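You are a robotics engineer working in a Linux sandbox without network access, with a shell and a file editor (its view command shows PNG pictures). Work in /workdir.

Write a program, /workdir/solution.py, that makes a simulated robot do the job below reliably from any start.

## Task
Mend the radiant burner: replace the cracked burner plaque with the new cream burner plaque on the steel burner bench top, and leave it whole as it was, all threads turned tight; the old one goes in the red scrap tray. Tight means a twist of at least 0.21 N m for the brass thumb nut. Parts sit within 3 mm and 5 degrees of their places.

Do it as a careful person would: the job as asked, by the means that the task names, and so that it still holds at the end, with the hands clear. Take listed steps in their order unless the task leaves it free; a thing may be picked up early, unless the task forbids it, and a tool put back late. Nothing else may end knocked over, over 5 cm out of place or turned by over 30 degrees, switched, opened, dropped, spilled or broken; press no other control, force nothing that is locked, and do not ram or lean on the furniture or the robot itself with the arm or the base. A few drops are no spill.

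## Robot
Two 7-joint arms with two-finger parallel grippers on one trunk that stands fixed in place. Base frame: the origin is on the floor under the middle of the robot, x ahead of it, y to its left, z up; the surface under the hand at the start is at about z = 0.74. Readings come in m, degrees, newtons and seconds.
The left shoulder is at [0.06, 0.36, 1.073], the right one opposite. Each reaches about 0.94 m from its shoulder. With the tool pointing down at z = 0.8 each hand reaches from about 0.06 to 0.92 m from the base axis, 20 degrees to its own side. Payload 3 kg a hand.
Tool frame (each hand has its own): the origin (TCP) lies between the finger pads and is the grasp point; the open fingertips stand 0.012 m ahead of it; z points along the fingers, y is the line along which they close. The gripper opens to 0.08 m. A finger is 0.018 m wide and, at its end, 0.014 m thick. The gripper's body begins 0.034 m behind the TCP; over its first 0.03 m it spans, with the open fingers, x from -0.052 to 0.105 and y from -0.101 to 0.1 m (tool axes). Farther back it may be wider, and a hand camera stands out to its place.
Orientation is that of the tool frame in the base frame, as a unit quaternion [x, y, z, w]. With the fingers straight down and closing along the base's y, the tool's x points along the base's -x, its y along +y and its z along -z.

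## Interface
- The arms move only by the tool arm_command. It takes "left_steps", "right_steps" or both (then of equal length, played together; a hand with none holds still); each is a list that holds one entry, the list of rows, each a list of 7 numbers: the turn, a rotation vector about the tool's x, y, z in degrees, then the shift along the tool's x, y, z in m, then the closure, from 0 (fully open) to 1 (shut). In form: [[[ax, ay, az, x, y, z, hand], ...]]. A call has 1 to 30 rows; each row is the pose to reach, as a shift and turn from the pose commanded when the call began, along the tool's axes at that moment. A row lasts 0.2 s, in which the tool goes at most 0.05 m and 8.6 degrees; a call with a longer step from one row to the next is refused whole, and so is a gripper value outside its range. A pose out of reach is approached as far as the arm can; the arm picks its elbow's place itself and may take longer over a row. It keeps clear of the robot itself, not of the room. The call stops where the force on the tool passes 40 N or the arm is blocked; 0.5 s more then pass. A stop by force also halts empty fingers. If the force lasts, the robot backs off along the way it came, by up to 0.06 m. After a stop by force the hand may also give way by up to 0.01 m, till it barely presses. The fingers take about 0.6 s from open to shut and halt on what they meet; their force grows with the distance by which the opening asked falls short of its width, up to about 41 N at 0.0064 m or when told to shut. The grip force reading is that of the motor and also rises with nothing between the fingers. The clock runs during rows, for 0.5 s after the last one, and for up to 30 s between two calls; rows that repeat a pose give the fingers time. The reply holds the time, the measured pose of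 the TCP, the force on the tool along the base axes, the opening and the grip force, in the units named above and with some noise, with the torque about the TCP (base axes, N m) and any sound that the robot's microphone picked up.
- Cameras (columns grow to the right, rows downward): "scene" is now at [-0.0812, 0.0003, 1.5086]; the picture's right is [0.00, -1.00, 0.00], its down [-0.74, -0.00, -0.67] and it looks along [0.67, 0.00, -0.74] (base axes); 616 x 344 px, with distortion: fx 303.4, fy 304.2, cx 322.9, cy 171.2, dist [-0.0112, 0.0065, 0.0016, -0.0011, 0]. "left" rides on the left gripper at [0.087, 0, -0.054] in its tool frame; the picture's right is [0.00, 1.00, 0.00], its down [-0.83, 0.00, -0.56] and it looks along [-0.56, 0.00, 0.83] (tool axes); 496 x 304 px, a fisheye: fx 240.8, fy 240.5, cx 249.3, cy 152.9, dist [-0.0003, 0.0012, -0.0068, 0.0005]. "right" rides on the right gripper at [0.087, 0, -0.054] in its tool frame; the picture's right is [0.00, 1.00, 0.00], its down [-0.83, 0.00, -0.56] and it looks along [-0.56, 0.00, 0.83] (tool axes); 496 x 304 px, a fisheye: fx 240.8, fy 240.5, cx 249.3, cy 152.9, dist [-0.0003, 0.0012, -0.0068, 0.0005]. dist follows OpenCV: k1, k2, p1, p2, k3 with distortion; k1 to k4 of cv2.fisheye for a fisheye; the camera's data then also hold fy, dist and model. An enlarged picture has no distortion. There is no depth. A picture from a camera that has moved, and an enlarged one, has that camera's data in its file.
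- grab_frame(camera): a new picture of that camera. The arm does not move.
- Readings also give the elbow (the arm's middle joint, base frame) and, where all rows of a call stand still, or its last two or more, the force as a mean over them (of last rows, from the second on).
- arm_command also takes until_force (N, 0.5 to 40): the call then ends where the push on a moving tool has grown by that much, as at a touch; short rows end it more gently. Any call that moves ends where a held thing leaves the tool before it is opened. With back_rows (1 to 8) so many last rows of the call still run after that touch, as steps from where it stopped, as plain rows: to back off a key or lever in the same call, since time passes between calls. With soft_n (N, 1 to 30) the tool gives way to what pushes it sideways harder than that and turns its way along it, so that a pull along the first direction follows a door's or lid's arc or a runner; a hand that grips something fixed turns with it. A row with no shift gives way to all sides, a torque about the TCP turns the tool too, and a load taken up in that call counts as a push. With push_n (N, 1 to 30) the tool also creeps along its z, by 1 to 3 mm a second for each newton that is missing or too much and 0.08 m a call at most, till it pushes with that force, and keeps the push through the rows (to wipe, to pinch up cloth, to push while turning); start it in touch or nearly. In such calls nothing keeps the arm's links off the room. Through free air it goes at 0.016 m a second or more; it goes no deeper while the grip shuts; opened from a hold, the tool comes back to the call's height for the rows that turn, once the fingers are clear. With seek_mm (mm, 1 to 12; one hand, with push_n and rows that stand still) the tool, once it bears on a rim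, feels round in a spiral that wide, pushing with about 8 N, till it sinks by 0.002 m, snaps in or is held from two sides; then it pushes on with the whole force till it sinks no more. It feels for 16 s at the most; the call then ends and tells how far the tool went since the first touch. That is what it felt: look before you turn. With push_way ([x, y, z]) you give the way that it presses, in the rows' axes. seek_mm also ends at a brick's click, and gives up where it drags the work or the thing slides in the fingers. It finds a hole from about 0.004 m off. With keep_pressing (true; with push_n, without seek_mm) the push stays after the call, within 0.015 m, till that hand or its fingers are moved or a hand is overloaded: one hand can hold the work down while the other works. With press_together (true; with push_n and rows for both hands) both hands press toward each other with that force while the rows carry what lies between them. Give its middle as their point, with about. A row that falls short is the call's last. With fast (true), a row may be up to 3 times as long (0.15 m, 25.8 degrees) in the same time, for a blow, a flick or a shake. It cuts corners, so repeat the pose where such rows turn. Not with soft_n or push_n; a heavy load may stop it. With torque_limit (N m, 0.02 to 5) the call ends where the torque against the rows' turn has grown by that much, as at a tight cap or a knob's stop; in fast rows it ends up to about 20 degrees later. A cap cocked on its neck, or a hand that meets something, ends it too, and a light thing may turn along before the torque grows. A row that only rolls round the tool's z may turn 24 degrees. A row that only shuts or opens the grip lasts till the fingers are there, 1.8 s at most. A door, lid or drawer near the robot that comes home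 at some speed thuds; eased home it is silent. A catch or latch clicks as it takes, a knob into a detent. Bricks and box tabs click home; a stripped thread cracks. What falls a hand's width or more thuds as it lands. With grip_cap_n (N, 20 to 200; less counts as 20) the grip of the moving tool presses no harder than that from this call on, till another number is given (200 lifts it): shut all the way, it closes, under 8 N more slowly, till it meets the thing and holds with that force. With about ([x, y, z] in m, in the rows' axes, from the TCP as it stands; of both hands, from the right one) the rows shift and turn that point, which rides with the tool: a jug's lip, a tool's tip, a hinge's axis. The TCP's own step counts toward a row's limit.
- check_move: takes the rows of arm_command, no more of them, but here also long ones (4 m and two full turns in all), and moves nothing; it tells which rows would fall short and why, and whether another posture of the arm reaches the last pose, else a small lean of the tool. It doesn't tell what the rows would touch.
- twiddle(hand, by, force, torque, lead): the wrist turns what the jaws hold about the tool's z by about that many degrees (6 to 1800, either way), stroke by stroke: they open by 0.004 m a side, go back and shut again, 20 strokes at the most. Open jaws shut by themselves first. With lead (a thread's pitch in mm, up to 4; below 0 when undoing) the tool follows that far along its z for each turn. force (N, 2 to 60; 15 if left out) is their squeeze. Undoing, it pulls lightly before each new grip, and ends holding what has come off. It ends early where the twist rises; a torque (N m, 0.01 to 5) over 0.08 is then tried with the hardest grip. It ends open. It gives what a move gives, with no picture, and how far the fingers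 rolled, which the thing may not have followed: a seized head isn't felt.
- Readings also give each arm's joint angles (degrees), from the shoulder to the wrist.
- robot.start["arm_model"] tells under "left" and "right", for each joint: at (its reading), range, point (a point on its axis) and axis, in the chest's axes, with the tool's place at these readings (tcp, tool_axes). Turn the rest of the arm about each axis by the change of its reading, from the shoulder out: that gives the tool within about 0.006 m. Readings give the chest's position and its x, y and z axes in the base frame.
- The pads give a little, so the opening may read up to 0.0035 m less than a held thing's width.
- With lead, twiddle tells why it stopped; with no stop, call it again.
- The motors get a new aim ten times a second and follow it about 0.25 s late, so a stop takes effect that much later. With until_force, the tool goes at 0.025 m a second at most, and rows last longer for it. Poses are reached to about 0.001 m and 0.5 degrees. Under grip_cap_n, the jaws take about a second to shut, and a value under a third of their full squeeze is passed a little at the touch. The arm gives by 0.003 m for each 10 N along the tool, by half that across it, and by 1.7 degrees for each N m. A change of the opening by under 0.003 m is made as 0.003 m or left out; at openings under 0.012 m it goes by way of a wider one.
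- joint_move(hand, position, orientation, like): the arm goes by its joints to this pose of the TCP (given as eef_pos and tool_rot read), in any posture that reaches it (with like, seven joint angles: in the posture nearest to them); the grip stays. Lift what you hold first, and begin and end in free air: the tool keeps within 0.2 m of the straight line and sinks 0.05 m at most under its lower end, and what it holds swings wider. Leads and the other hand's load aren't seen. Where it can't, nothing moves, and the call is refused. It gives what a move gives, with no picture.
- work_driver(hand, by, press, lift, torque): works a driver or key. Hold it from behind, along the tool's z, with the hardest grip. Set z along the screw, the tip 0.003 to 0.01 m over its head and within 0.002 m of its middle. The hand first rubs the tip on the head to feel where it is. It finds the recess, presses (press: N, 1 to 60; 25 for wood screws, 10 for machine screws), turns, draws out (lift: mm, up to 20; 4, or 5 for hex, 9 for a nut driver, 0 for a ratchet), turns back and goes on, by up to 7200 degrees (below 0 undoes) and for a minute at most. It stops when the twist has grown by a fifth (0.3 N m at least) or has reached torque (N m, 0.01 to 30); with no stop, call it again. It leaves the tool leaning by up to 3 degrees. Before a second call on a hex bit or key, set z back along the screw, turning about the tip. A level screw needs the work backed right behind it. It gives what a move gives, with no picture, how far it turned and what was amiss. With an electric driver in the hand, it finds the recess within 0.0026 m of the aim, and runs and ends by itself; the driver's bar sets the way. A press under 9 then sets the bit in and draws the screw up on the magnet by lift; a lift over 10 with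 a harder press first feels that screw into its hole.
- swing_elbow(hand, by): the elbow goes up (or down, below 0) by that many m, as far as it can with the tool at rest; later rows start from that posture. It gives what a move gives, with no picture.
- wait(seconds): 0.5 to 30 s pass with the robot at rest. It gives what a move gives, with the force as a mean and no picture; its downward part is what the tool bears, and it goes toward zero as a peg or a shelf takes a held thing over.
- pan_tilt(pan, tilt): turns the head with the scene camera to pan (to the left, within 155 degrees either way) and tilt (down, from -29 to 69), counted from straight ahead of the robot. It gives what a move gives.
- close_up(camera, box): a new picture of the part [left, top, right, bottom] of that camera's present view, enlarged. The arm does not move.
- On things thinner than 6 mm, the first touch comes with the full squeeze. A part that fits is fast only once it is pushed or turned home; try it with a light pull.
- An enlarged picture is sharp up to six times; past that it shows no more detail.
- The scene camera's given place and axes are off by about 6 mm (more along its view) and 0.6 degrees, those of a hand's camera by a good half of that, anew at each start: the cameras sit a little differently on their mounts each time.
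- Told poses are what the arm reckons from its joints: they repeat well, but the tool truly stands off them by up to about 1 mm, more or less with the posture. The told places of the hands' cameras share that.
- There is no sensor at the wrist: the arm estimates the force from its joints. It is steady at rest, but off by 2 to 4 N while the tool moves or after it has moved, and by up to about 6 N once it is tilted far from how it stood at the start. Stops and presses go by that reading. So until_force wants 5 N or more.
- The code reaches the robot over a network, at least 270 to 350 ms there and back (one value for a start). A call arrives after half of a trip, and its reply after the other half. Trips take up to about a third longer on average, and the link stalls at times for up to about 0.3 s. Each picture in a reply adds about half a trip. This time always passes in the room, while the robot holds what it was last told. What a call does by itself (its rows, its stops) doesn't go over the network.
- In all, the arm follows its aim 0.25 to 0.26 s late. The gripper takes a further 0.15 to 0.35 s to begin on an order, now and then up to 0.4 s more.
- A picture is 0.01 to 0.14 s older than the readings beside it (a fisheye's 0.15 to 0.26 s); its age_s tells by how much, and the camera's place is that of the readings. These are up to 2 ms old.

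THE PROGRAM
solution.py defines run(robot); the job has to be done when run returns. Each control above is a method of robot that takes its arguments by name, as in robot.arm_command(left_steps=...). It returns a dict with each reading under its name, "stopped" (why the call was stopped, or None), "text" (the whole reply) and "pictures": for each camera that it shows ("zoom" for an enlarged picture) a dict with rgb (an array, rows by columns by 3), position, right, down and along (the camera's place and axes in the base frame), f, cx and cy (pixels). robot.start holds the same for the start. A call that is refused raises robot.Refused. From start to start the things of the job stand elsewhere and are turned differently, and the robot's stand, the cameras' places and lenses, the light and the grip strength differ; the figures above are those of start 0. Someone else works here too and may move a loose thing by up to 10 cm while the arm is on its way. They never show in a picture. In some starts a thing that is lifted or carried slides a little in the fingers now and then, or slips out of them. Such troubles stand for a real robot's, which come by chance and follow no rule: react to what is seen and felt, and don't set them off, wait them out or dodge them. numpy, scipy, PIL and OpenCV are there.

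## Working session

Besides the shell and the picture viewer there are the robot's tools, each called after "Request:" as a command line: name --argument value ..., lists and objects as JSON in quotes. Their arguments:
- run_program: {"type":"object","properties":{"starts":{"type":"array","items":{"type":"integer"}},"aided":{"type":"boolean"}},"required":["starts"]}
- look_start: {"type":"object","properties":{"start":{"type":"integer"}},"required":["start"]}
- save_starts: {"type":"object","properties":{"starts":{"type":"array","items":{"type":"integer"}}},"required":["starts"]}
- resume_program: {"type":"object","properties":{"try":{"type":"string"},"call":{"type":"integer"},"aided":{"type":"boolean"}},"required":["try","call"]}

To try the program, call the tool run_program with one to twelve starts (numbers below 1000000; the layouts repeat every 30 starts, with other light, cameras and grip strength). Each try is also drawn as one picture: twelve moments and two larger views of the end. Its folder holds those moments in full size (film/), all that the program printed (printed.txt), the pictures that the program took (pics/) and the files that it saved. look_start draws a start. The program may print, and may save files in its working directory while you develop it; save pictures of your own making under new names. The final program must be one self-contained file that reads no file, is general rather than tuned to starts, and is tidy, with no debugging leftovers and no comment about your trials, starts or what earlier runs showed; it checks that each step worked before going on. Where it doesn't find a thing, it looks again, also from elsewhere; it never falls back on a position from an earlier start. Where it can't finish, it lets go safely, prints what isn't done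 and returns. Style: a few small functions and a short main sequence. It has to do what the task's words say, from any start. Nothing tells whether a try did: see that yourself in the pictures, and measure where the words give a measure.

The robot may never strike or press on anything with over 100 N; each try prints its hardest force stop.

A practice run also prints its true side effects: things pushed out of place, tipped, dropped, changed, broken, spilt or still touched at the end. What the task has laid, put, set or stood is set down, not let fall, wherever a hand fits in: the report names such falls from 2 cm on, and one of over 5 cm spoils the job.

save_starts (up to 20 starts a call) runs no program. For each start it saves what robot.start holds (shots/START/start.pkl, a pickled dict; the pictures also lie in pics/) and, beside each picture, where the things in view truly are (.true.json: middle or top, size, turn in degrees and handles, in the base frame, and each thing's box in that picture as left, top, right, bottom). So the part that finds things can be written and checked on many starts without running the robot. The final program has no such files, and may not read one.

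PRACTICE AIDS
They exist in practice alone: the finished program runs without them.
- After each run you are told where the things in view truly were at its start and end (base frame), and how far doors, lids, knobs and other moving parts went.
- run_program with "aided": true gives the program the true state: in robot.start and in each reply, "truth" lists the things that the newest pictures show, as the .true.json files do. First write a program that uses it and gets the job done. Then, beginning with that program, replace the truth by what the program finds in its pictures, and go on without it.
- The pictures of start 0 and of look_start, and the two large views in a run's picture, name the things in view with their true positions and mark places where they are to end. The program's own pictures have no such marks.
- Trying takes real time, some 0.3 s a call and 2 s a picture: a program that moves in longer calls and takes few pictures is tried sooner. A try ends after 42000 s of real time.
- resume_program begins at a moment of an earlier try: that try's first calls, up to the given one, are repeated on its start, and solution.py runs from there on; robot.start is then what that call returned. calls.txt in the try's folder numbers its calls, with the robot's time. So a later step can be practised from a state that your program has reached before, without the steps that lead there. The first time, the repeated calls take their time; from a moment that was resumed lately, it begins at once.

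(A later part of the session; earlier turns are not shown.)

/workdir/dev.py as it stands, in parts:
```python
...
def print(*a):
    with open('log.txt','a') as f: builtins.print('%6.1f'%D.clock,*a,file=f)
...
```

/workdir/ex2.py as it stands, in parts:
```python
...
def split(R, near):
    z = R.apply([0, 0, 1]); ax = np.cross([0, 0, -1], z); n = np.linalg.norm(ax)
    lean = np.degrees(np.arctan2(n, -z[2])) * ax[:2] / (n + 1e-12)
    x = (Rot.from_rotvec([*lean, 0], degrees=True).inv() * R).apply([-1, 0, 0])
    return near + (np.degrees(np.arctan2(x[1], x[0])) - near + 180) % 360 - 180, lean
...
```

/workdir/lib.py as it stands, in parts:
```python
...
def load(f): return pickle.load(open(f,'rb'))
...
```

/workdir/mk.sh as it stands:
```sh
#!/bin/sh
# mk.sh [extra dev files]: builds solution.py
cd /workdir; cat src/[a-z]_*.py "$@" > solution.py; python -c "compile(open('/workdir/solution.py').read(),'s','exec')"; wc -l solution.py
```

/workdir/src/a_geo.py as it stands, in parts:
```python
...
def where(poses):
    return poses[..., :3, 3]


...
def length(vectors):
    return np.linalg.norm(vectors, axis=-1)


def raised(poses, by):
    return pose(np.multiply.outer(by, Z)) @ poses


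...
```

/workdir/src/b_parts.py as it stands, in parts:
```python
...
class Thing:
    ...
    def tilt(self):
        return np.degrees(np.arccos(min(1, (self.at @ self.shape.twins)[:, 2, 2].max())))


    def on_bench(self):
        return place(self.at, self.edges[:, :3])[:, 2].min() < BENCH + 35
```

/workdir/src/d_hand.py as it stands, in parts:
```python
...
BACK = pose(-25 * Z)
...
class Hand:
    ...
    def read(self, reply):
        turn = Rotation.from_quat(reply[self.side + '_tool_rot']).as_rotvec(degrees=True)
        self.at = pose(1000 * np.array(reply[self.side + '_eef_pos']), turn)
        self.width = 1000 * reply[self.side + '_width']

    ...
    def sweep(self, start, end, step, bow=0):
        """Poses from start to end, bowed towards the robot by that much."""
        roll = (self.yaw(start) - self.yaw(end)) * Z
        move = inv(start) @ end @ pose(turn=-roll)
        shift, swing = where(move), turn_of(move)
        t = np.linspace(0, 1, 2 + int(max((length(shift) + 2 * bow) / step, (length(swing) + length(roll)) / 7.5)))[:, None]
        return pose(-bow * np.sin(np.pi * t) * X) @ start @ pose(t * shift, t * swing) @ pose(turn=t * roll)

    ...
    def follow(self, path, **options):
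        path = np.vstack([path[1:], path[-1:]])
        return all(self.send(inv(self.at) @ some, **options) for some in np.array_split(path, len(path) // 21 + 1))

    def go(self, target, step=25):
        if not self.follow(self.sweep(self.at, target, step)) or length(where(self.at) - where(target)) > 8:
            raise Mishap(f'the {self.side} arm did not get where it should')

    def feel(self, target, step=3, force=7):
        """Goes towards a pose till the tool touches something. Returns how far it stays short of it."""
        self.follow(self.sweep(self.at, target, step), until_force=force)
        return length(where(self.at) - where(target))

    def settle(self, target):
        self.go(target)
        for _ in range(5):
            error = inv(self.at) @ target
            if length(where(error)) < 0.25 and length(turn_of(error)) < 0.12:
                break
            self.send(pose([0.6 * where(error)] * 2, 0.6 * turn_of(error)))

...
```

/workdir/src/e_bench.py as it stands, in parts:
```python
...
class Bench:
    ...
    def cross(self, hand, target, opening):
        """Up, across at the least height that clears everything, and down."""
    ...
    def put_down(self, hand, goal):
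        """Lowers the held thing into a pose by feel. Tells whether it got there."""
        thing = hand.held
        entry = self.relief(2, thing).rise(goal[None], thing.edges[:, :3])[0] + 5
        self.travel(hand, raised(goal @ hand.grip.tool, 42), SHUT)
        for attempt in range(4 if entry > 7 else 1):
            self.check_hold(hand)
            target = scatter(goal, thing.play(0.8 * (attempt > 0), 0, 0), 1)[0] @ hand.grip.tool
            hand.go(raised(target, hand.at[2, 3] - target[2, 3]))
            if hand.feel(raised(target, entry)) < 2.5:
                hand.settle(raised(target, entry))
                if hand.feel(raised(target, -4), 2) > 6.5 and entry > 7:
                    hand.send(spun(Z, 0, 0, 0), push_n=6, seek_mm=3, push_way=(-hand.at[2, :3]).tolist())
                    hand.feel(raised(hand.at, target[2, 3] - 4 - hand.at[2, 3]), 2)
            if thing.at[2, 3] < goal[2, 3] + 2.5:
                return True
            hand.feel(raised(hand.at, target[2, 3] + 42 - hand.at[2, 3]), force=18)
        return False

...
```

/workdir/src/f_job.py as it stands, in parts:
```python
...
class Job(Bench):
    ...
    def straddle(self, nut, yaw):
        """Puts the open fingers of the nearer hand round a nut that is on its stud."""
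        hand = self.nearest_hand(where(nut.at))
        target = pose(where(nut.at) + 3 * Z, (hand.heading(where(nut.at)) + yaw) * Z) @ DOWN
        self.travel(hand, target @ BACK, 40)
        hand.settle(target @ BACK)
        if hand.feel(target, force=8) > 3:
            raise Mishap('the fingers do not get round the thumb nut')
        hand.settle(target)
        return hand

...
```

```bash
cd /workdir && python - <<'E'
p='src/b_parts.py'; s=open(p).read()
s=s.replace("max())))\n\n\n","max())))\n\n").replace("\n\n\n    def on_bench","\n\n    def on_bench")
s=s.rstrip('\n')+'\n\n\n'
open(p,'w').write(s)
p='src/d_hand.py'; s=open(p).read()
s=s.replace("""        self.follow(self.sweep(self.at, target, step), until_force=force)
        return length(where(self.at) - where(target))
""","""        way = where(target) - where(self.at)
        self.follow(self.sweep(self.at, target, step), until_force=force)
        return (where(target) - where(self.at)) @ way / (length(way) + 1e-9)
""")
s=s.replace("""        self.go(target)
        for _ in range(5):
            error""","""        \"\"\"Works off what the arm's friction has left of the way to a pose in free air.\"\"\"
        for _ in range(4):
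            error""")
open(p,'w').write(s)
p='src/e_bench.py'; s=open(p).read()
s=s.replace("if hand.feel(raised(target, entry)) < 2.5:","if hand.feel(raised(target, entry)) < 1.5:")
open(p,'w').write(s)
p='src/f_job.py'; s=open(p).read()
s=s.replace("        hand.settle(target @ BACK)\n","")
open(p,'w').write(s)
E
cat > sm.py <<'E'
import sys,glob,re,collections
for d in sorted(glob.glob('/workdir/runs/%s_*'%sys.argv[1]),key=lambda d:int(d.split('start')[1])):
    try: L=open(d+'/log.txt').read().split('\n')
    except: continue
    ev=[]
    for l in L:
        t=l[:7].strip().split('.')[0]
        if 'Trying' in l: ev.append(t+':'+l.split('again: ')[1].replace('the ','').replace('slipped out of fingers.','SLIP')[:46])
        elif 'PUT False' in l: ev.append(t+':putfail')
        elif 'Error' in l or 'Stopped' in l or 'mended' in l: ev.append(t+':'+l[7:110])
        elif 'seek_' in l: ev.append('seek')
    out=[]
    for e in ev:
        k=e.split(':',1)[-1]
        if out and out[-1][1]==k: out[-1][2]+=1
        else: out.append([e,k,1])
    print(d.split('start')[1],'|',' ; '.join(e+('*%d'%n if n>1 else '') for e,k,n in out)[:int(sys.argv[2]) if len(sys.argv)>2 else 500])
E
./mk.sh dev.py
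```

```text
926 solution.py
```

Request:
run_program --starts '[60,61,62,63,64,65,66,67,68,69,70,71]' --aided true

```text
start 60: the program ran to its end; ended at 1089 s after 530 calls; force stops 0; side effects: none; picture: runs/019_start60/film.png
truly, at the start (base frame, m): cream burner plaque middle [0.725, 0.234, 0.789], turned -90.0 degrees; cream burner plaque middle [0.725, 0.14, 0.789], turned -90.0 degrees; cream burner plaque middle [0.559, -0.142, 0.749], turned 106.0 degrees; plaque clamp frame middle [0.725, 0.14, 0.813], turned -90.0 degrees; brass thumb nut middle [0.725, 0.302, 0.811], turned -90.0 degrees; brass thumb nut middle [0.725, -0.022, 0.811], turned -90.0 degrees; cracked burner plaque middle [0.725, 0.046, 0.789], turned -90.0 degrees; red scrap tray top [0.522, 0.166, 0.744], turned 45.0 degrees; red scrap tray middle [0.522, 0.166, 0.756], turned 45.0 degrees; radiant burner body middle [0.725, 0.176, 0.778], turned -90.0 degrees
truly, at the end (base frame, m): cream burner plaque middle [0.724, 0.234, 0.789], turned -90.0 degrees; cream burner plaque middle [0.724, 0.14, 0.789], turned -90.0 degrees; cream burner plaque middle [0.725, 0.046, 0.789], turned 90.0 degrees; plaque clamp frame middle [0.426, 0.28, 0.755], turned -120.0 degrees; brass thumb nut middle [0.605, 0.42, 0.749], turned -93.0 degrees; brass thumb nut middle [0.625, -0.099, 0.749], turned -96.0 degrees; cracked burner plaque middle [0.522, 0.165, 0.753], turned -54.0 degrees; red scrap tray top [0.522, 0.166, 0.744], turned 45.0 degrees; red scrap tray middle [0.522, 0.166, 0.756], turned 45.0 degrees
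rying again: the left arm did not get where it should.
1072.4 Stopped because it failed ten times. Not done: fit the new plaque; put the frame back; tighten the first nut; tighten the second nut.
1073.7 Trying again: the left arm did not get where it should.
1074.7 Trying again: the left arm did not get where it should.
1075.8 Trying again: the left arm did not get where it should.
1076.9 Trying again: the left arm did not get where it should.
1078.0 Trying again: the left arm did not get where it should.
1079.2 Trying again: the left arm did not get where it should.
1080.2 Trying again: the left arm did not get where it should.
1081.3 Trying again: the left arm did not get where it should.

start 61: the program ran to its end; ended at 1552 s after 710 calls; force stops 0; side effects: none; picture: runs/019_start61/film.png
truly, at the start (base frame, m): cream burner plaque middle [0.625, 0.234, 0.789], turned -90.0 degrees; cream burner plaque middle [0.625, 0.14, 0.789], turned -90.0 degrees; cream burner plaque middle [0.36, -0.155, 0.749], turned -104.0 degrees; plaque clamp frame middle [0.625, 0.14, 0.813], turned -90.0 degrees; brass thumb nut middle [0.625, 0.302, 0.811], turned -90.0 degrees; brass thumb nut middle [0.625, -0.022, 0.811], turned -90.0 degrees; cracked burner plaque middle [0.625, 0.046, 0.789], turned -90.0 degrees; red scrap tray top [0.443, 0.126, 0.744], turned 165.0 degrees; red scrap tray middle [0.443, 0.126, 0.756], turned 165.0 degrees; radiant burner body middle [0.625, 0.176, 0.778], turned -90.0 degrees
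truly, at the end (base frame, m): cream burner plaque middle [0.625, 0.233, 0.789], turned -90.0 degrees; cream burner plaque middle [0.625, 0.139, 0.789], turned -90.0 degrees; cream burner plaque middle [0.36, -0.155, 0.749], turned -104.0 degrees; plaque clamp frame middle [0.423, 0.379, 0.755], turned -60.0 degrees; brass thumb nut middle [0.523, 0.399, 0.749], turned -105.0 degrees; brass thumb nut middle [0.505, -0.101, 0.749], turned 85.0 degrees; cracked burner plaque middle [0.625, 0.045, 0.789], turned -90.0 degrees; red scrap tray top [0.443, 0.126, 0.744], turned 165.0 degrees
ing again: the fingers have not got the frame.
1007.9 Trying again: the fingers have not got the frame.
1074.1 Trying again: the fingers have not got the frame.
1178.0 Trying again: the fingers have not got the frame.
1279.0 Trying again: the fingers have not got the frame.
1345.1 Trying again: the fingers have not got the frame.
1411.3 Trying again: the fingers have not got the frame.
1477.3 Trying again: the fingers have not got the frame.
1543.2 Trying again: the fingers have not got the frame.
1545.9 Stopped because it failed ten times. Not done: lift the frame off; put the cracked plaque in the tray; fit the new plaque; put the frame back; tighten the first nut; tighten the second nut.

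start 62: the program ran to its end; ended at 1399 s after 653 calls; force stops 0; side effects: none; picture: runs/019_start62/film.png
truly, at the start (base frame, m): cream burner plaque middle [0.625, 0.284, 0.789], turned -90.0 degrees; cream burner plaque middle [0.625, 0.19, 0.789], turned -90.0 degrees; cream burner plaque middle [0.473, 0.021, 0.749], turned 95.0 degrees; plaque clamp frame middle [0.625, 0.19, 0.813], turned -90.0 degrees; brass thumb nut middle [0.625, 0.352, 0.811], turned -90.0 degrees; brass thumb nut middle [0.625, 0.028, 0.811], turned -90.0 degrees; cracked burner plaque middle [0.625, 0.096, 0.789], turned -90.0 degrees; red scrap tray top [0.549, -0.138, 0.744], turned 118.0 degrees; red scrap tray middle [0.549, -0.138, 0.756], turned 118.0 degrees; radiant burner body middle [0.625, 0.226, 0.778], turned -90.0 degrees; leaflet middle [0.888, 0.259, 0.873], turned -93.0 degrees
truly, at the end (base frame, m): cream burner plaque middle [0.624, 0.284, 0.789], turned -90.0 degrees; cream burner plaque middle [0.624, 0.19, 0.789], turned -90.0 degrees; cream burner plaque middle [0.623, 0.097, 0.789], turned 90.0 degrees; plaque clamp frame middle [0.466, 0.29, 0.755], turned -75.0 degrees; brass thumb nut middle [0.525, 0.45, 0.749], turned -72.0 degrees; brass thumb nut middle [0.425, -0.07, 0.749], turned -94.0 degrees; cracked burner plaque middle [0.55, -0.138, 0.753], turned -142.0 degrees; red scrap tray top [0.549, -0.138, 0.744], turned 118.0 degrees
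e.
1174.8 Trying again: there is no way to take hold of the frame.
1201.7 Trying again: there is no way to take hold of the frame.
1228.3 Trying again: there is no way to take hold of the frame.
1254.9 Trying again: there is no way to take hold of the frame.
1281.9 Trying again: there is no way to take hold of the frame.
1308.6 Trying again: there is no way to take hold of the frame.
1335.7 Trying again: there is no way to take hold of the frame.
1362.2 Trying again: there is no way to take hold of the frame.
1389.1 Trying again: there is no way to take hold of the frame.
1392.9 Stopped because it failed ten times. Not done: put the frame back; tighten the first nut; tighten the second nut.

start 63: the program ran to its end; ended at 1558 s after 778 calls; force stops 0; side effects: none; picture: runs/019_start63/film.png
truly, at the start (base frame, m): cream burner plaque middle [0.625, 0.134, 0.789], turned -90.0 degrees; cream burner plaque middle [0.625, 0.04, 0.789], turned -90.0 degrees; cream burner plaque middle [0.445, 0.088, 0.749], turned 123.0 degrees; plaque clamp frame middle [0.625, 0.04, 0.813], turned -90.0 degrees; brass thumb nut middle [0.625, 0.202, 0.811], turned -90.0 degrees; brass thumb nut middle [0.625, -0.122, 0.811], turned -90.0 degrees; cracked burner plaque middle [0.625, -0.054, 0.789], turned -90.0 degrees; red scrap tray top [0.653, -0.309, 0.744], turned -98.0 degrees; red scrap tray middle [0.653, -0.309, 0.756], turned -98.0 degrees; radiant burner body middle [0.625, 0.076, 0.778], turned -90.0 degrees; leaflet middle [0.876, -0.069, 0.873], turned -82.0 degrees
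truly, at the end (base frame, m): cream burner plaque middle [0.626, 0.134, 0.789], turned -90.0 degrees; cream burner plaque middle [0.626, 0.04, 0.789], turned -90.0 degrees; cream burner plaque middle [0.627, -0.054, 0.789], turned 90.0 degrees; plaque clamp frame middle [0.626, 0.039, 0.813], turned -90.0 degrees; brass thumb nut middle [0.625, 0.202, 0.811], turned -61.0 degrees; brass thumb nut middle [0.626, -0.122, 0.81], turned -116.0 degrees; cracked burner plaque middle [0.654, -0.309, 0.753], turned -177.0 degrees; red scrap tray top [0.653, -0.309, 0.744], turned -98.0 degrees; red scrap tray middle [0.653, -0.309, 0.756], turned -98.0 degrees
1550.3 The burner is mended.

start 64: the program ran to its end; ended at 1249 s after 604 calls; force stops 0; side effects: none; picture: runs/019_start64/film.png
truly, at the start (base frame, m): cream burner plaque middle [0.725, 0.284, 0.789], turned -90.0 degrees; cream burner plaque middle [0.725, 0.19, 0.789], turned -90.0 degrees; cream burner plaque middle [0.59, 0.064, 0.749], turned 172.0 degrees; plaque clamp frame middle [0.725, 0.19, 0.813], turned -90.0 degrees; brass thumb nut middle [0.725, 0.352, 0.811], turned -90.0 degrees; brass thumb nut middle [0.725, 0.028, 0.811], turned -90.0 degrees; cracked burner plaque middle [0.725, 0.096, 0.789], turned -90.0 degrees; red scrap tray top [0.754, -0.077, 0.744], turned 12.0 degrees; red scrap tray middle [0.754, -0.077, 0.756], turned 12.0 degrees; radiant burner body middle [0.725, 0.226, 0.778], turned -90.0 degrees
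truly, at the end (base frame, m): cream burner plaque middle [0.725, 0.284, 0.789], turned -90.0 degrees; cream burner plaque middle [0.725, 0.19, 0.789], turned -90.0 degrees; cream burner plaque middle [0.725, 0.095, 0.789], turned 90.0 degrees; plaque clamp frame middle [0.725, 0.189, 0.813], turned -90.0 degrees; brass thumb nut middle [0.604, 0.45, 0.749], turned 76.0 degrees; brass thumb nut middle [0.724, 0.028, 0.817], turned -78.0 degrees; cracked burner plaque middle [0.755, -0.077, 0.753], turned -88.0 degrees; red scrap tray top [0.754, -0.077, 0.744], turned 12.0 degrees
rm did not get where it should.
1227.8 Trying again: the left arm did not get where it should.
1229.9 Trying again: the left arm did not get where it should.
1232.1 Trying again: the left arm did not get where it should.
1234.3 Trying again: the left arm did not get where it should.
1236.4 Trying again: the left arm did not get where it should.
1236.4 Stopped because it failed ten times. Not done: tighten the first nut; tighten the second nut.
1237.5 Trying again: the left arm did not get where it should.
1238.5 Trying again: the left arm did not get where it should.
1239.7 Trying again: the left arm did not get where it should.
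1240.7 Trying again: the left arm did not get where it should.

start 65: the program ran to its end; ended at 1536 s after 744 calls; force stops 0; side effects: none; picture: runs/019_start65/film.png
truly, at the start (base frame, m): cream burner plaque middle [0.625, 0.284, 0.789], turned -90.0 degrees; cream burner plaque middle [0.625, 0.19, 0.789], turned -90.0 degrees; cream burner plaque middle [0.492, 0.004, 0.749], turned -48.0 degrees; plaque clamp frame middle [0.625, 0.19, 0.813], turned -90.0 degrees; brass thumb nut middle [0.625, 0.352, 0.811], turned -90.0 degrees; brass thumb nut middle [0.625, 0.028, 0.811], turned -90.0 degrees; cracked burner plaque middle [0.625, 0.096, 0.789], turned -90.0 degrees; red scrap tray top [0.778, -0.018, 0.744], turned -100.0 degrees; radiant burner body middle [0.625, 0.226, 0.778], turned -90.0 degrees; red scrap tray middle [0.778, -0.018, 0.756], turned -100.0 degrees; leaflet middle [0.864, 0.306, 0.873], turned -84.0 degrees
truly, at the end (base frame, m): cream burner plaque middle [0.623, 0.284, 0.789], turned -90.0 degrees; cream burner plaque middle [0.622, 0.19, 0.789], turned -90.0 degrees; cream burner plaque middle [0.623, 0.096, 0.789], turned -90.0 degrees; plaque clamp frame middle [0.623, 0.189, 0.813], turned -90.0 degrees; brass thumb nut middle [0.623, 0.352, 0.811], turned 65.0 degrees; brass thumb nut middle [0.622, 0.028, 0.81], turned 42.0 degrees; cracked burner plaque middle [0.779, -0.017, 0.753], turned -20.0 degrees; red scrap tray top [0.778, -0.018, 0.744], turned -100.0 degrees; radiant burner body middle [0.622, 0.226, 0.778], turned -90.0 degrees
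1529.2 The burner is mended.

start 66: the program ran to its end; ended at 1697 s after 804 calls; force stops 0; side effects: none; picture: runs/019_start66/film.png
truly, at the start (base frame, m): cream burner plaque middle [0.725, 0.184, 0.789], turned -90.0 degrees; cream burner plaque middle [0.725, 0.09, 0.789], turned -90.0 degrees; cream burner plaque middle [0.555, -0.082, 0.749], turned 149.0 degrees; plaque clamp frame middle [0.725, 0.09, 0.813], turned -90.0 degrees; brass thumb nut middle [0.725, 0.252, 0.811], turned -90.0 degrees; brass thumb nut middle [0.725, -0.072, 0.811], turned -90.0 degrees; cracked burner plaque middle [0.725, -0.004, 0.789], turned -90.0 degrees; red scrap tray top [0.739, -0.26, 0.744], turned -74.0 degrees; red scrap tray middle [0.739, -0.26, 0.756], turned -74.0 degrees; radiant burner body middle [0.725, 0.126, 0.778], turned -90.0 degrees; leaflet middle [0.94, 0.133, 0.873], turned -92.0 degrees
truly, at the end (base frame, m): cream burner plaque middle [0.725, 0.183, 0.789], turned -90.0 degrees; cream burner plaque middle [0.724, 0.09, 0.789], turned -90.0 degrees; cream burner plaque middle [0.725, -0.004, 0.789], turned 90.0 degrees; plaque clamp frame middle [0.725, 0.089, 0.813], turned -90.0 degrees; brass thumb nut middle [0.725, 0.252, 0.811], turned 28.0 degrees; brass thumb nut middle [0.724, -0.072, 0.81], turned 46.0 degrees; cracked burner plaque middle [0.739, -0.259, 0.753], turned -154.0 degrees; red scrap tray top [0.739, -0.26, 0.744], turned -74.0 degrees
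 873.3 Trying again: the left arm did not get where it should.
 911.5 Trying again: the left arm did not get where it should.
 951.6 Trying again: the left arm did not get where it should.
1688.6 The burner is mended.

start 67: the program ran to its end; ended at 1358 s after 617 calls; force stops 0; side effects: none; picture: runs/019_start67/film.png
truly, at the start (base frame, m): cream burner plaque middle [0.725, 0.184, 0.789], turned -90.0 degrees; cream burner plaque middle [0.725, 0.09, 0.789], turned -90.0 degrees; cream burner plaque middle [0.443, -0.038, 0.749], turned 124.0 degrees; plaque clamp frame middle [0.725, 0.09, 0.813], turned -90.0 degrees; brass thumb nut middle [0.725, 0.252, 0.811], turned -90.0 degrees; brass thumb nut middle [0.725, -0.072, 0.811], turned -90.0 degrees; cracked burner plaque middle [0.725, -0.004, 0.789], turned -90.0 degrees; red scrap tray top [0.708, -0.194, 0.744], turned -166.0 degrees; red scrap tray middle [0.708, -0.194, 0.756], turned -166.0 degrees; radiant burner body middle [0.725, 0.126, 0.778], turned -90.0 degrees
truly, at the end (base frame, m): cream burner plaque middle [0.724, 0.184, 0.789], turned -90.0 degrees; cream burner plaque middle [0.724, 0.09, 0.789], turned -90.0 degrees; cream burner plaque middle [0.443, -0.038, 0.749], turned 124.0 degrees; plaque clamp frame middle [0.565, 0.13, 0.755], turned -90.0 degrees; brass thumb nut middle [0.604, 0.37, 0.749], turned -86.0 degrees; brass thumb nut middle [0.565, -0.17, 0.749], turned -87.0 degrees; cracked burner plaque middle [0.724, -0.004, 0.789], turned -90.0 degrees; red scrap tray top [0.708, -0.194, 0.744], turned -166.0 degrees
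ying again: there is no way to take hold of the frame.
1034.2 Trying again: there is no way to take hold of the frame.
1086.2 Trying again: there is no way to take hold of the frame.
1138.0 Trying again: there is no way to take hold of the frame.
1189.3 Trying again: there is no way to take hold of the frame.
1241.5 Trying again: there is no way to take hold of the frame.
1293.5 Trying again: there is no way to take hold of the frame.
1345.3 Trying again: there is no way to take hold of the frame.
1349.2 Stopped because it failed ten times. Not done: lift the frame off; put the cracked plaque in the tray; fit the new plaque; put the frame back; tighten the first nut; tighten the second nut.

start 68: the program ran to its end; ended at 921 s after 435 calls; force stops 0; side effects: none; picture: runs/019_start68/film.png
truly, at the start (base frame, m): cream burner plaque middle [0.675, 0.234, 0.789], turned -90.0 degrees; cream burner plaque middle [0.675, 0.14, 0.789], turned -90.0 degrees; cream burner plaque middle [0.545, 0.174, 0.749], turned -78.0 degrees; plaque clamp frame middle [0.675, 0.14, 0.813], turned -90.0 degrees; brass thumb nut middle [0.675, 0.302, 0.811], turned -90.0 degrees; brass thumb nut middle [0.675, -0.022, 0.811], turned -90.0 degrees; cracked burner plaque middle [0.675, 0.046, 0.789], turned -90.0 degrees; red scrap tray top [0.621, -0.169, 0.744], turned -104.0 degrees; red scrap tray middle [0.621, -0.169, 0.756], turned -104.0 degrees; radiant burner body middle [0.675, 0.176, 0.778], turned -90.0 degrees; leaflet middle [0.885, 0.144, 0.873], turned -97.0 degrees
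truly, at the end (base frame, m): cream burner plaque middle [0.675, 0.235, 0.789], turned -90.0 degrees; cream burner plaque middle [0.675, 0.141, 0.789], turned -90.0 degrees; cream burner plaque middle [0.545, 0.174, 0.749], turned -78.0 degrees; plaque clamp frame middle [0.455, 0.14, 0.755], turned -75.0 degrees; brass thumb nut middle [0.554, 0.399, 0.749], turned 75.0 degrees; brass thumb nut middle [0.534, -0.08, 0.749], turned -96.0 degrees; cracked burner plaque middle [0.675, 0.047, 0.789], turned -90.0 degrees; red scrap tray top [0.621, -0.169, 0.744], turned -104.0 degrees
905.3 Trying again: the left arm did not get where it should.
 906.5 Trying again: the left arm did not get where it should.
 907.7 Trying again: the left arm did not get where it should.
 908.8 Trying again: the left arm did not get where it should.
 910.0 Trying again: the left arm did not get where it should.
 911.2 Trying again: the left arm did not get where it should.
 912.4 Trying again: the left arm did not get where it should.
 913.8 Trying again: the left arm did not get where it should.
 913.8 Stopped because it failed ten times. Not done: lift the frame off; put the cracked plaque in the tray; fit the new plaque; put the frame back; tighten the first nut; tighten the second nut.

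start 69: the program ran to its end; ended at 1516 s after 747 calls; force stops 0; side effects: none; picture: runs/019_start69/film.png
truly, at the start (base frame, m): cream burner plaque middle [0.725, 0.134, 0.789], turned -90.0 degrees; cream burner plaque middle [0.725, 0.04, 0.789], turned -90.0 degrees; cream burner plaque middle [0.604, 0.145, 0.749], turned -154.0 degrees; plaque clamp frame middle [0.725, 0.04, 0.813], turned -90.0 degrees; brass thumb nut middle [0.725, 0.202, 0.811], turned -90.0 degrees; brass thumb nut middle [0.725, -0.122, 0.811], turned -90.0 degrees; cracked burner plaque middle [0.725, -0.054, 0.789], turned -90.0 degrees; red scrap tray top [0.771, -0.29, 0.744], turned -113.0 degrees; red scrap tray middle [0.771, -0.29, 0.756], turned -113.0 degrees
truly, at the end (base frame, m): cream burner plaque middle [0.724, 0.133, 0.789], turned -90.0 degrees; cream burner plaque middle [0.724, 0.039, 0.789], turned -90.0 degrees; cream burner plaque middle [0.725, -0.054, 0.789], turned -90.0 degrees; plaque clamp frame middle [0.725, 0.04, 0.814], turned -90.0 degrees; brass thumb nut middle [0.724, 0.201, 0.812], turned 67.0 degrees; brass thumb nut middle [0.724, -0.123, 0.81], turned 93.0 degrees; cracked burner plaque middle [0.773, -0.29, 0.753], turned 167.0 degrees; red scrap tray top [0.771, -0.29, 0.744], turned -113.0 degrees
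1508.3 The burner is mended.

start 70: the program ran to its end; ended at 1671 s after 803 calls; force stops 0; side effects: none; picture: runs/019_start70/film.png
truly, at the start (base frame, m): cream burner plaque middle [0.675, 0.084, 0.789], turned -90.0 degrees; cream burner plaque middle [0.675, -0.01, 0.789], turned -90.0 degrees; cream burner plaque middle [0.437, -0.296, 0.749], turned -154.0 degrees; plaque clamp frame middle [0.675, -0.01, 0.813], turned -90.0 degrees; brass thumb nut middle [0.675, 0.152, 0.811], turned -90.0 degrees; brass thumb nut middle [0.675, -0.172, 0.811], turned -90.0 degrees; cracked burner plaque middle [0.675, -0.104, 0.789], turned -90.0 degrees; red scrap tray top [0.779, -0.332, 0.744], turned -81.0 degrees; radiant burner body middle [0.675, 0.026, 0.778], turned -90.0 degrees; leaflet middle [0.853, -0.01, 0.873], turned -84.0 degrees; red scrap tray middle [0.779, -0.332, 0.756], turned -81.0 degrees
truly, at the end (base frame, m): cream burner plaque middle [0.672, 0.083, 0.789], turned -91.0 degrees; cream burner plaque middle [0.671, -0.011, 0.789], turned -90.0 degrees; cream burner plaque middle [0.67, -0.104, 0.789], turned -91.0 degrees; plaque clamp frame middle [0.671, -0.012, 0.813], turned -91.0 degrees; brass thumb nut middle [0.672, 0.151, 0.811], turned 161.0 degrees; brass thumb nut middle [0.669, -0.173, 0.81], turned 88.0 degrees; cracked burner plaque middle [0.781, -0.331, 0.753], turned -161.0 degrees; red scrap tray top [0.779, -0.332, 0.744], turned -81.0 degrees
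1662.6 The burner is mended.

start 71: the program ran to its end; ended at 1898 s after 912 calls; force stops 0; side effects: none; picture: runs/019_start71/film.png
truly, at the start (base frame, m): cream burner plaque middle [0.675, 0.284, 0.789], turned -90.0 degrees; cream burner plaque middle [0.675, 0.19, 0.789], turned -90.0 degrees; cream burner plaque middle [0.526, 0.26, 0.749], turned -28.0 degrees; plaque clamp frame middle [0.675, 0.19, 0.813], turned -90.0 degrees; brass thumb nut middle [0.675, 0.352, 0.811], turned -90.0 degrees; brass thumb nut middle [0.675, 0.028, 0.811], turned -90.0 degrees; cracked burner plaque middle [0.675, 0.096, 0.789], turned -90.0 degrees; red scrap tray top [0.593, -0.134, 0.744], turned 18.0 degrees; red scrap tray middle [0.593, -0.134, 0.756], turned 18.0 degrees; radiant burner body middle [0.675, 0.226, 0.778], turned -90.0 degrees
truly, at the end (base frame, m): cream burner plaque middle [0.676, 0.284, 0.789], turned -90.0 degrees; cream burner plaque middle [0.675, 0.19, 0.789], turned -90.0 degrees; cream burner plaque middle [0.675, 0.096, 0.789], turned -90.0 degrees; plaque clamp frame middle [0.676, 0.19, 0.814], turned -90.0 degrees; brass thumb nut middle [0.676, 0.352, 0.812], turned 89.0 degrees; brass thumb nut middle [0.674, 0.028, 0.81], turned 63.0 degrees; cracked burner plaque middle [0.594, -0.134, 0.753], turned -82.0 degrees; red scrap tray top [0.593, -0.134, 0.744], turned 18.0 degrees
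1483.0 Trying again: the thumb nut slipped out of the fingers.
1891.2 The burner is mended.
```

```bash
cd /workdir; python sm.py 019 330; for s in 60 64 68; do echo == $s; n=$(grep -n 'did not get' runs/019_start$s/log.txt | head -1 | cut -d: -f1); sed -n "$((n-4)),$((n+1))p" runs/019_start$s/log.txt | cut -c1-260; done
```

```text
60 | 1054:left arm did not get where it should.*9 ; 1072:Stopped because it failed ten times. Not done: fit the new plaque; put the frame back; tighten the firs ; 1073:left arm did not get where it should.*8
61 | 941:fingers have not got frame.*9 ; 1545:Stopped because it failed ten times. Not done: lift the frame off; put the cracked plaque in the tray; 
62 | seek ; 1147:there is no way to take hold of frame.*10 ; 1392:Stopped because it failed ten times. Not done: put the frame back; tighten the first nut; tighten the s
63 | 1550:The burner is mended.
64 | 1219:left arm did not get where it should.*9 ; 1236:Stopped because it failed ten times. Not done: tighten the first nut; tighten the second nut. ; 1237:left arm did not get where it should.*4
65 | 1529:The burner is mended.
66 | 873:left arm did not get where it should.*3 ; 1688:The burner is mended.
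67 | 930:there is no way to take hold of frame.*9 ; 1349:Stopped because it failed ten times. Not done: lift the frame off; put the cracked plaque in the tray; 
68 | 904:left arm did not get where it should.*9 ; 913:Stopped because it failed ten times. Not done: lift the frame off; put the cracked plaque in the tray; 
69 | 1508:The burner is mended.
70 | seek ; 1662:The burner is mended.
71 | 1483:thumb nut SLIP ; 1891:The burner is mended.
== 60
1031.5 PUT True [0.1,-0.0,-0.3]
1034.8 STEP fit new plaque False real 833
1052.9    | l  [722.7,39.5,1001.5] F [1.0,1.0,-2.0] Tz 0.11 left hand out of reach, approached as far as arm can: row 12 (row 12: joint 1 at its end (1 is at shoulder); short by 0.016 m and 2.0 degrees)
1054.2    | l  [725.8,36.0,965.1] F [0.0,1.0,0.0] Tz 0.06 left hand out of reach, approached as far as arm can: row 2 (row 2: joint 1 at its end (1 is at shoulder); short by 0.011 m and 0.0 degrees)
1054.2 Trying again: the left arm did not get where it should.
1055.4    | l  [725.7,35.8,964.7] F [-1.0,1.0,0.0] Tz 0.07 left hand out of reach, approached as far as arm can: row 2 (row 2: joint 1 at its end (1 is at shoulder); short by 0.005 m and 5.0 degrees)
== 64
1201.5 STEP fit thumb nut False real 933
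1201.5 STEP tighten thumb nut False real 933
1218.0    | l  [713.5,31.4,1002.4] F [0.0,-2.0,-0.0] Tz -0.07 left hand out of reach, approached as far as arm can: row 11 (row 11: joint 1 at its end (1 is at shoulder); short by 0.003 m and 0.0 degrees)
1219.1    | l  [715.2,29.0,985.7] F [0.0,-3.0,-1.0] Tz -0.02 left hand out of reach, approached as far as arm can: row 1 (row 1: joint 1 at its end (1 is at shoulder); short by 0.008 m and 0.0 degrees)
1219.1 Trying again: the left arm did not get where it should.
1220.2    | l  [716.2,30.5,985.6] F [1.0,-2.0,-1.0] Tz -0.03 left hand out of reach, approached as far as arm can: row 1 (row 1: joint 1 at its end (1 is at shoulder); short by 0.006 m and 5.0 degrees)
== 68
 881.5   S053 guesses frame 0.32 [850.5,528.5,917.9] yaw -81.2 tilt 20.0 | err [390.8,386.1,177.5] yaw -75.0 tilt 0 1s
 895.0   S054 near frame 0.26 [994.5,508.1,863.3] yaw -89.4 tilt 1.8 | err [540.0,368.0,123.8] yaw -75.0 tilt 0 4s
 895.0   S055 near frame 0.34 [960.6,386.2,922.0] yaw -13.2 tilt 49.2 | err [517.4,246.3,177.2] yaw -75.0 tilt 0 3s
 904.1    | l  [807.9,491.7,1120.5] F [0.0,-2.0,-1.0] Tz 0.02 left hand out of reach, approached as far as arm can: row 2 (row 2: arm is stretched; short by 0.02 m and 0.0 degrees)
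 904.1 Trying again: the left arm did not get where it should.
 905.3    | l  [807.0,490.9,1123.0] F [-0.0,-2.0,-2.0] Tz 0.02 left hand out of reach, approached as far as arm can: row 1 (row 1: arm is stretched; short by 0.021 m and 0.0 degrees)
```

```bash
cd /workdir && for s in 61 67 68; do echo == $s; grep -n 'PUT\|frame' runs/019_start$s/log.txt | grep -A7 'put_down frame\|check_hold frame' | head -9 | cut -c1-150; done; echo == 62; grep -A3 'STEP fit new plaque True' runs/019_start62/log.txt | cut -c1-150; grep 'check:' runs/019_start62/log.txt | head -3 | cut -c1-250; grep 'PLAN' runs/019_start62/log.txt | head -7;  echo == 66; grep -B3 'Trying' runs/019_start66/log.txt | head -8 | cut -c1-240
```

```text
== 61
63: 730.4   S043 check_hold frame 0.47 [424.4,378.5,781.9] yaw -60.2 tilt 1.1 | err [1.2,-1.7,-0.6] yaw -60.0 tilt 1 0s
65: 742.5 PUT True [-0.2,-0.4,-0.1]
66: 745.6 STEP park frame False real 619
67: 755.1   S044 inspect frame 0.41 [422.8,377.9,738.7] yaw -59.9 tilt 0.4 | err [-0.3,-1.2,-0.8] yaw -60.0 tilt 0 0s
68: 765.3   S045 near frame 0.42 [422.9,377.9,739.1] yaw -59.9 tilt 0.2 | err [-0.1,-1.1,-0.4] yaw -60.0 tilt 0 7s
69: 779.0   S046 inspect frame 0.45 [422.9,377.9,738.5] yaw -59.7 tilt 0.4 | err [-0.1,-1.3,-1.0] yaw -60.0 tilt 0 2s
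70: 779.0   S047 near frame 0.40 [463.7,237.2,895.7] yaw 10.4 tilt 138.3 | err [30.4,-141.8,129.1] yaw -60.0 tilt 0 7s
71: 795.2   S048 inspect frame 0.06 [473.0,237.2,896.9] yaw 3.6 tilt 138.5 | err [40.1,-139.2,130.3] yaw -60.0 tilt 0 1s
== 67
63: 720.4   S043 check_hold frame 0.40 [563.7,131.1,783.3] yaw -89.8 tilt 0.3 | err [-0.3,0.0,-0.2] yaw -90.0 tilt 0 0s
65: 732.9 PUT True [0.1,-0.3,0.2]
66: 735.9 STEP park frame False real 607
67: 745.2   S044 inspect frame 0.41 [563.4,130.3,739.3] yaw -90.5 tilt 0.5 | err [-1.8,0.4,-0.2] yaw -90.0 tilt 0 0s
68: 755.7   S045 near frame 0.40 [563.7,131.0,739.3] yaw -90.5 tilt 0.3 | err [-1.3,1.0,-0.2] yaw -90.0 tilt 0 3s
69: 769.0   S046 inspect frame 0.40 [563.5,130.5,739.1] yaw -90.6 tilt 0.3 | err [-1.4,0.6,-0.4] yaw -90.0 tilt 0 1s
70: 769.0   S047 near frame 0.42 [665.1,157.9,786.7] yaw -84.3 tilt 81.8 | err [115.4,29.1,34.0] yaw -90.0 tilt 0 7s
71: 783.3   S048 inspect frame 0.23 [671.0,157.4,785.4] yaw -81.7 tilt 94.0 | err [121.3,29.7,29.4] yaw -90.0 tilt 0 1s
== 68
63: 759.5   S043 check_hold frame 0.41 [455.6,140.2,780.7] yaw -75.0 tilt 0.4 | err [0.5,1.2,-0.8] yaw -75.0 tilt 0 1s
65: 772.1 PUT True [0.7,-0.1,-0.6]
66: 775.5 STEP park frame False real 623
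67: 785.4   S044 inspect frame 0.45 [455.1,140.3,740.1] yaw -74.9 tilt 0.2 | err [0.2,0.3,0.6] yaw -75.0 tilt 0 1s
68: 795.5   S045 near frame 0.44 [455.1,140.5,740.4] yaw -75.0 tilt 0.2 | err [0.1,0.5,0.9] yaw -75.0 tilt 0 4s
69: 810.0   S046 inspect frame 0.42 [454.8,140.0,740.3] yaw -74.9 tilt 0.3 | err [-0.1,0.0,0.8] yaw -75.0 tilt 0 1s
70: 810.0   S047 near frame 0.44 [454.8,140.4,740.9] yaw -74.9 tilt 0.4 | err [-0.1,0.5,1.4] yaw -75.0 tilt 0 10s
71: 822.0   S048 inspect frame 0.33 [454.3,140.4,741.8] yaw -74.7 tilt 0.4 | err [-0.7,0.3,2.3] yaw -75.0 tilt 0 0s
== 62
1003.7 STEP fit new plaque True real 807
1014.8   S062 inspect frame 0.41 [466.1,290.1,740.4] yaw -75.0 tilt 0.2 | err [0.1,0.1,0.9] yaw -75.0 tilt 0 1s
1024.5   S063 near frame 0.37 [466.1,290.2,740.4] yaw -75.1 tilt 0.1 | err [0.1,0.2,0.9] yaw -75.0 tilt 0 3s
1037.3   S064 inspect frame 0.37 [466.2,290.0,740.5] yaw -75.1 tilt 0.3 | err [0.1,-0.0,1.0] yaw -75.0 tilt 0 0s
 331.1 PLAN thumb nut 5.1 left take [626.0,28.0,823.0] yaw -31 lean 0 put [426.0,-70.0,755.0] yaw -30 lean 0
 600.3 PLAN thumb nut 2.0 left take [626.0,352.0,823.0] yaw -6 lean 0 put [526.0,450.0,755.0] yaw -0 lean 0
 696.4 PLAN frame 4.8 left take [625.0,191.0,825.0] yaw -90 lean 0 put [466.0,290.0,766.0] yaw -75 lean 0
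 859.7 PLAN cracked plaque 6.3 right take [623.0,96.0,806.0] yaw 90 lean 4 put [551.0,-138.0,765.0] yaw 38 lean 0
 941.0 PLAN new plaque 3.4 left take [473.0,21.0,761.0] yaw -85 lean 1 put [626.0,96.0,801.0] yaw -90 lean 0
1135.8 PLAN frame None
1147.9 PLAN frame None
== 66
 864.9 PLAN new plaque 8.1 left take [555.0,-83.0,761.0] yaw -31 lean 1 put [725.0,-5.0,801.0] yaw -90 lean 0
 872.2    | l  [663.8,-13.5,1000.4] F [0.0,0.0,0.0] Tz -0.17 left hand out of reach, approached as far as arm can: row 11 (row 11: joint 1 at its end (1 is at shoulder); short by 0.011 m and 1.0 degrees)
 873.3    | l  [664.4,-12.5,998.3] F [1.0,-1.0,-0.0] Tz -0.25 left hand out of reach, approached as far as arm can: row 1 (row 1: joint 1 at its end (1 is at shoulder); short by 0.02 m and 1.0 degrees)
 873.3 Trying again: the left arm did not get where it should.
--
 902.9 PLAN new plaque 8.1 left take [555.0,-83.0,761.0] yaw -31 lean 1 put [725.0,-5.0,801.0] yaw -90 lean 0
 910.2    | l  [663.2,-13.6,1003.2] F [-1.0,-0.0,0.0] Tz -0.04 left hand out of reach, approached as far as arm can: row 11 (row 11: joint 1 at its end (1 is at shoulder); short by 0.013 m and 2.0 degrees)
 911.5    | l  [663.0,-14.1,1002.0] F [0.0,-0.0,1.0] Tz -0.11 left hand out of reach, approached as far as arm can: row 1 (row 1: joint 1 at its end (1 is at shoulder); short by 0.021 m and 2.0 degrees)
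```

```bash
cd /workdir && for s in 60 62 64; do echo == $s; awk '{printf "%s %s %s\n",$1,$2,$0}' runs/019_start$s/moves.txt | grep ' l ' | python3 -c "
import sys,re
L=[l for l in sys.stdin]
for l in L[::len(L)//14]:
    m=re.findall(r'\[[^\]]*\]',l); print(l.split()[0],m[0],m[4])
"; done
```

```text
== 60
9.8 [419.6,519.8,1112.7] [-10.0,-30.0,-12.0,141.0,-7.0,68.0,-18.0]
107.5 [747.2,347.3,913.9] [30.0,40.0,-36.0,93.0,27.0,56.0,85.0]
437.7 [723.8,302.3,840.6] [136.0,-62.0,-118.0,95.0,-61.0,63.0,-52.0]
474.6 [724.1,302.4,819.1] [135.0,-66.0,-117.0,95.0,-66.0,63.0,-52.0]
511.9 [724.3,303.0,821.2] [146.0,-52.0,-134.0,97.0,-47.0,52.0,107.0]
549.7 [724.6,302.0,823.3] [134.0,-67.0,-115.0,95.0,-67.0,65.0,-56.0]
589.3 [519.9,168.6,854.8] [128.0,-48.0,-107.0,133.0,-63.0,52.0,20.0]
653.5 [604.0,421.1,760.5] [110.0,-64.0,-118.0,120.0,-78.0,53.0,34.0]
729.5 [724.2,141.0,848.9] [148.0,-82.0,-100.0,85.0,-80.0,81.0,-39.0]
768.5 [378.5,225.7,986.2] [75.0,-46.0,-54.0,158.0,-42.0,61.0,105.0]
838.4 [411.9,295.4,975.5] [47.0,-31.0,-39.0,159.0,-25.0,49.0,35.0]
907.1 [733.0,27.9,858.6] [45.0,55.0,-28.0,72.0,27.0,60.0,-53.0]
946.7 [522.7,164.7,766.2] [56.0,32.0,-27.0,133.0,36.0,21.0,-56.0]
1061.5 [729.8,33.7,884.1] [164.0,-86.0,-92.0,70.0,-85.0,89.0,-21.0]
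1081.3 [732.5,44.2,992.3] [164.0,-78.0,-89.0,68.0,-79.0,95.0,-23.0]
== 62
8.9 [419.7,520.4,1090.5] [-11.0,-29.0,-11.0,144.0,-6.0,64.0,-19.0]
130.7 [631.9,8.2,885.1] [28.0,34.0,4.0,99.0,-4.0,48.0,-36.0]
185.1 [625.6,28.1,818.9] [21.0,39.0,10.0,103.0,-10.0,39.0,-79.0]
236.8 [625.3,28.1,822.5] [50.0,40.0,-21.0,102.0,21.0,42.0,67.0]
286.1 [635.6,9.5,891.2] [29.0,34.0,3.0,98.0,-2.0,49.0,-30.0]
365.1 [426.3,-70.3,756.2] [68.0,37.0,-16.0,121.0,22.0,25.0,7.0]
444.3 [625.5,352.7,818.6] [142.0,-34.0,-142.0,122.0,-36.0,35.0,108.0]
496.7 [625.6,353.1,821.0] [120.0,-52.0,-118.0,119.0,-63.0,52.0,-49.0]
547.5 [625.7,353.2,824.0] [119.0,-54.0,-116.0,119.0,-64.0,53.0,-51.0]
627.9 [526.5,450.1,760.3] [50.0,46.0,-52.0,133.0,69.0,38.0,-51.0]
709.5 [625.4,190.6,824.3] [65.0,44.0,-50.0,115.0,48.0,45.0,-104.0]
781.2 [509.1,139.3,1022.9] [115.0,52.0,-101.0,127.0,52.0,75.0,20.0]
950.5 [646.4,32.3,888.0] [78.0,56.0,-63.0,95.0,55.0,65.0,14.0]
1010.7 [437.8,357.2,985.7] [132.0,34.0,-130.0,155.0,32.0,53.0,-91.0]
== 64
8.8 [419.6,520.3,1016.4] [-11.0,-23.0,-13.0,151.0,-6.0,52.0,-19.0]
134.4 [734.9,10.1,884.3] [27.0,51.0,0.0,68.0,-1.0,61.0,-36.0]
189.4 [725.4,28.1,819.7] [21.0,53.0,8.0,75.0,-8.0,53.0,-82.0]
243.0 [724.9,28.0,822.9] [43.0,55.0,-23.0,74.0,23.0,55.0,69.0]
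293.2 [724.9,6.7,891.5] [26.0,49.0,4.0,72.0,-3.0,60.0,-63.0]
447.6 [726.0,351.3,817.1] [132.0,-65.0,-118.0,95.0,-65.0,62.0,-51.0]
500.5 [725.5,351.4,819.8] [131.0,-66.0,-117.0,95.0,-66.0,63.0,-51.0]
553.4 [725.8,351.5,823.3] [142.0,-52.0,-134.0,97.0,-46.0,52.0,108.0]
639.9 [610.4,62.5,858.4] [154.0,-53.0,-118.0,106.0,-56.0,58.0,57.0]
700.6 [420.7,520.3,1042.8] [49.0,-60.0,-62.0,144.0,-51.0,80.0,17.0]
780.3 [524.9,231.2,983.6] [105.0,-56.0,-82.0,133.0,-57.0,72.0,-64.0]
901.3 [744.8,102.9,859.1] [164.0,-64.0,-124.0,77.0,-54.0,67.0,67.0]
1039.3 [724.9,95.1,805.6] [155.0,-86.0,-102.0,80.0,-84.0,78.0,-37.0]
1110.9 [725.2,190.3,841.3] [57.0,59.0,-55.0,91.0,54.0,61.0,76.0]
1231.0 [722.0,30.1,965.2] [163.0,-78.0,-91.0,71.0,-78.0,92.0,-23.0]
```

```bash
cd /workdir && cat > kin.py <<'E'
import pickle,re,numpy as np,glob
from scipy.spatial.transform import Rotation as R
st=pickle.load(open(glob.glob('/workdir/shots/0/start.pkl')[0],'rb'))
M=st['arm_model']
def fk(side,q):
    m=M[side]; T=np.eye(4); J=[]
    js=m['joints'] if isinstance(m,dict) and 'joints' in m else m
    for j,a in zip(js,q):
        ax=T[:3,:3]@np.array(j['axis']); p=T[:3,:3]@np.array(j['point'])+T[:3,3]; J.append((ax,p))
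        r=R.from_rotvec(np.radians(a-j['at'])*np.array(j['axis'])).as_matrix(); S=np.eye(4); S[:3,:3]=r; S[:3,3]=np.array(j['point'])-r@np.array(j['point']); T=T@S
    E=np.eye(4); E[:3,:3]=np.array(m['tool_axes']).T; E[:3,3]=m['tcp']; E=T@E
    Jm=np.array([np.r_[np.cross(ax,E[:3,3]-p),ax] for ax,p in J]).T
    E[2,3]+=1.073
    return E,Jm
def moves(f,side):
    out=[]
    for l in open(f):
        if l.split()[1]==side[0]:
            m=re.findall(r'\[[^\]]*\]',l[l.index('}'):]); p=np.array(eval(m[0]))/1000; T=np.eye(4); T[:3,:3]=R.from_quat(eval(m[1])).as_matrix(); T[:3,3]=p
            out.append((float(l.split()[0]),T,np.array(eval(m[4]))))
    return out
def track(side,q,T1,roll=None,n=40,W=np.ones(7)):
    T0=fk(side,q)[0]; q=q.astype(float).copy(); rv=R.from_matrix(T1[:3,:3]@T0[:3,:3].T).as_rotvec()
    for t in np.linspace(0,1,n)[1:]:
        for _ in range(2):
            E,J=fk(side,q); Rt=R.from_rotvec(t*rv).as_matrix()@T0[:3,:3]
            e=np.r_[T0[:3,3]+t*(T1[:3,3]-T0[:3,3])-E[:3,3],R.from_matrix(Rt@E[:3,:3].T).as_rotvec()]
            q+=np.degrees(W*(np.linalg.pinv(J*W)@e))
    return q
if __name__=='__main__':
    print({k:(v if k!='joints' else [(j['range']) for j in v]) for k,v in M['left'].items()})
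    mv=moves('runs/019_start60/moves.txt','left')
    k=0
    for (t0,T0,q0),(t1,T1,q1) in zip(mv,mv[1:]):
        if abs(q1-q0).max()>25 and k<22 and t1>100:
            k+=1; q=track('left',q0,T1); print(t1,np.round(T1[:3,3]*1000),q0.astype(int),'->',q1.astype(int),'pinv',np.round(q[:3]).astype(int))
E
python kin.py
```

```text
{'at': [5.31, -19.86, 7.49, 144.73, 3.11, 54.99, 10.57], 'range': [[-164.0, 164.0], [-99.0, 99.0], [-164.0, 164.0], [6.0, 174.0], [-164.0, 164.0], [-33.0, 179.0], [-209.0, 119.0]], 'point': [[0.06, 0.36, 0.0], [0.06, 0.36, 0.0], [-0.0469, 0.3699, 0.2972], [0.0287, 0.3521, 0.325], [0.3836, 0.2813, 0.1723], [0.3836, 0.2813, 0.1723], [0.4701, 0.2651, 0.0653]], 'axis': [[0.0, 0.0, -1.0], [0.0926, 0.9957, 0.0], [0.3382, -0.0315, -0.9405], [0.2138, 0.9759, 0.0443], [-0.8053, 0.1505, 0.5735], [0.1835, 0.983, -0.0002], [-0.0003, 0.0003, 1.0]], 'slides': [False, False, False, False, False, False, False], 'tcp': [0.4701, 0.2651, -0.0347], 'tool_axes': [[-1.0, 0.0001, -0.0003], [0.0001, 1.0, -0.0003], [0.0003, -0.0003, -1.0]]}Traceback (most recent call last):
  File "/workdir/kin.py", line 36, in <module>
    k+=1; q=track('left',q0,T1); print(t1,np.round(T1[:3,3]*1000),q0.astype(int),'->',q1.astype(int),'pinv',np.round(q[:3]).astype(int))
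            ~~~~~^^^^^^^^^^^^^^
  File "/workdir/kin.py", line 23, in track
    T0=fk(side,q)[0]; q=q.astype(float).copy(); rv=R.from_matrix(T1[:3,:3]@T0[:3,:3].T).as_rotvec()
       ~~^^^^^^^^
  File "/workdir/kin.py", line 9, in fk
    ax=T[:3,:3]@np.array(j['axis']); p=T[:3,:3]@np.array(j['point'])+T[:3,3]; J.append((ax,p))
                         ~^^^^^^^^
TypeError: string indices must be integers, not 'str'
```

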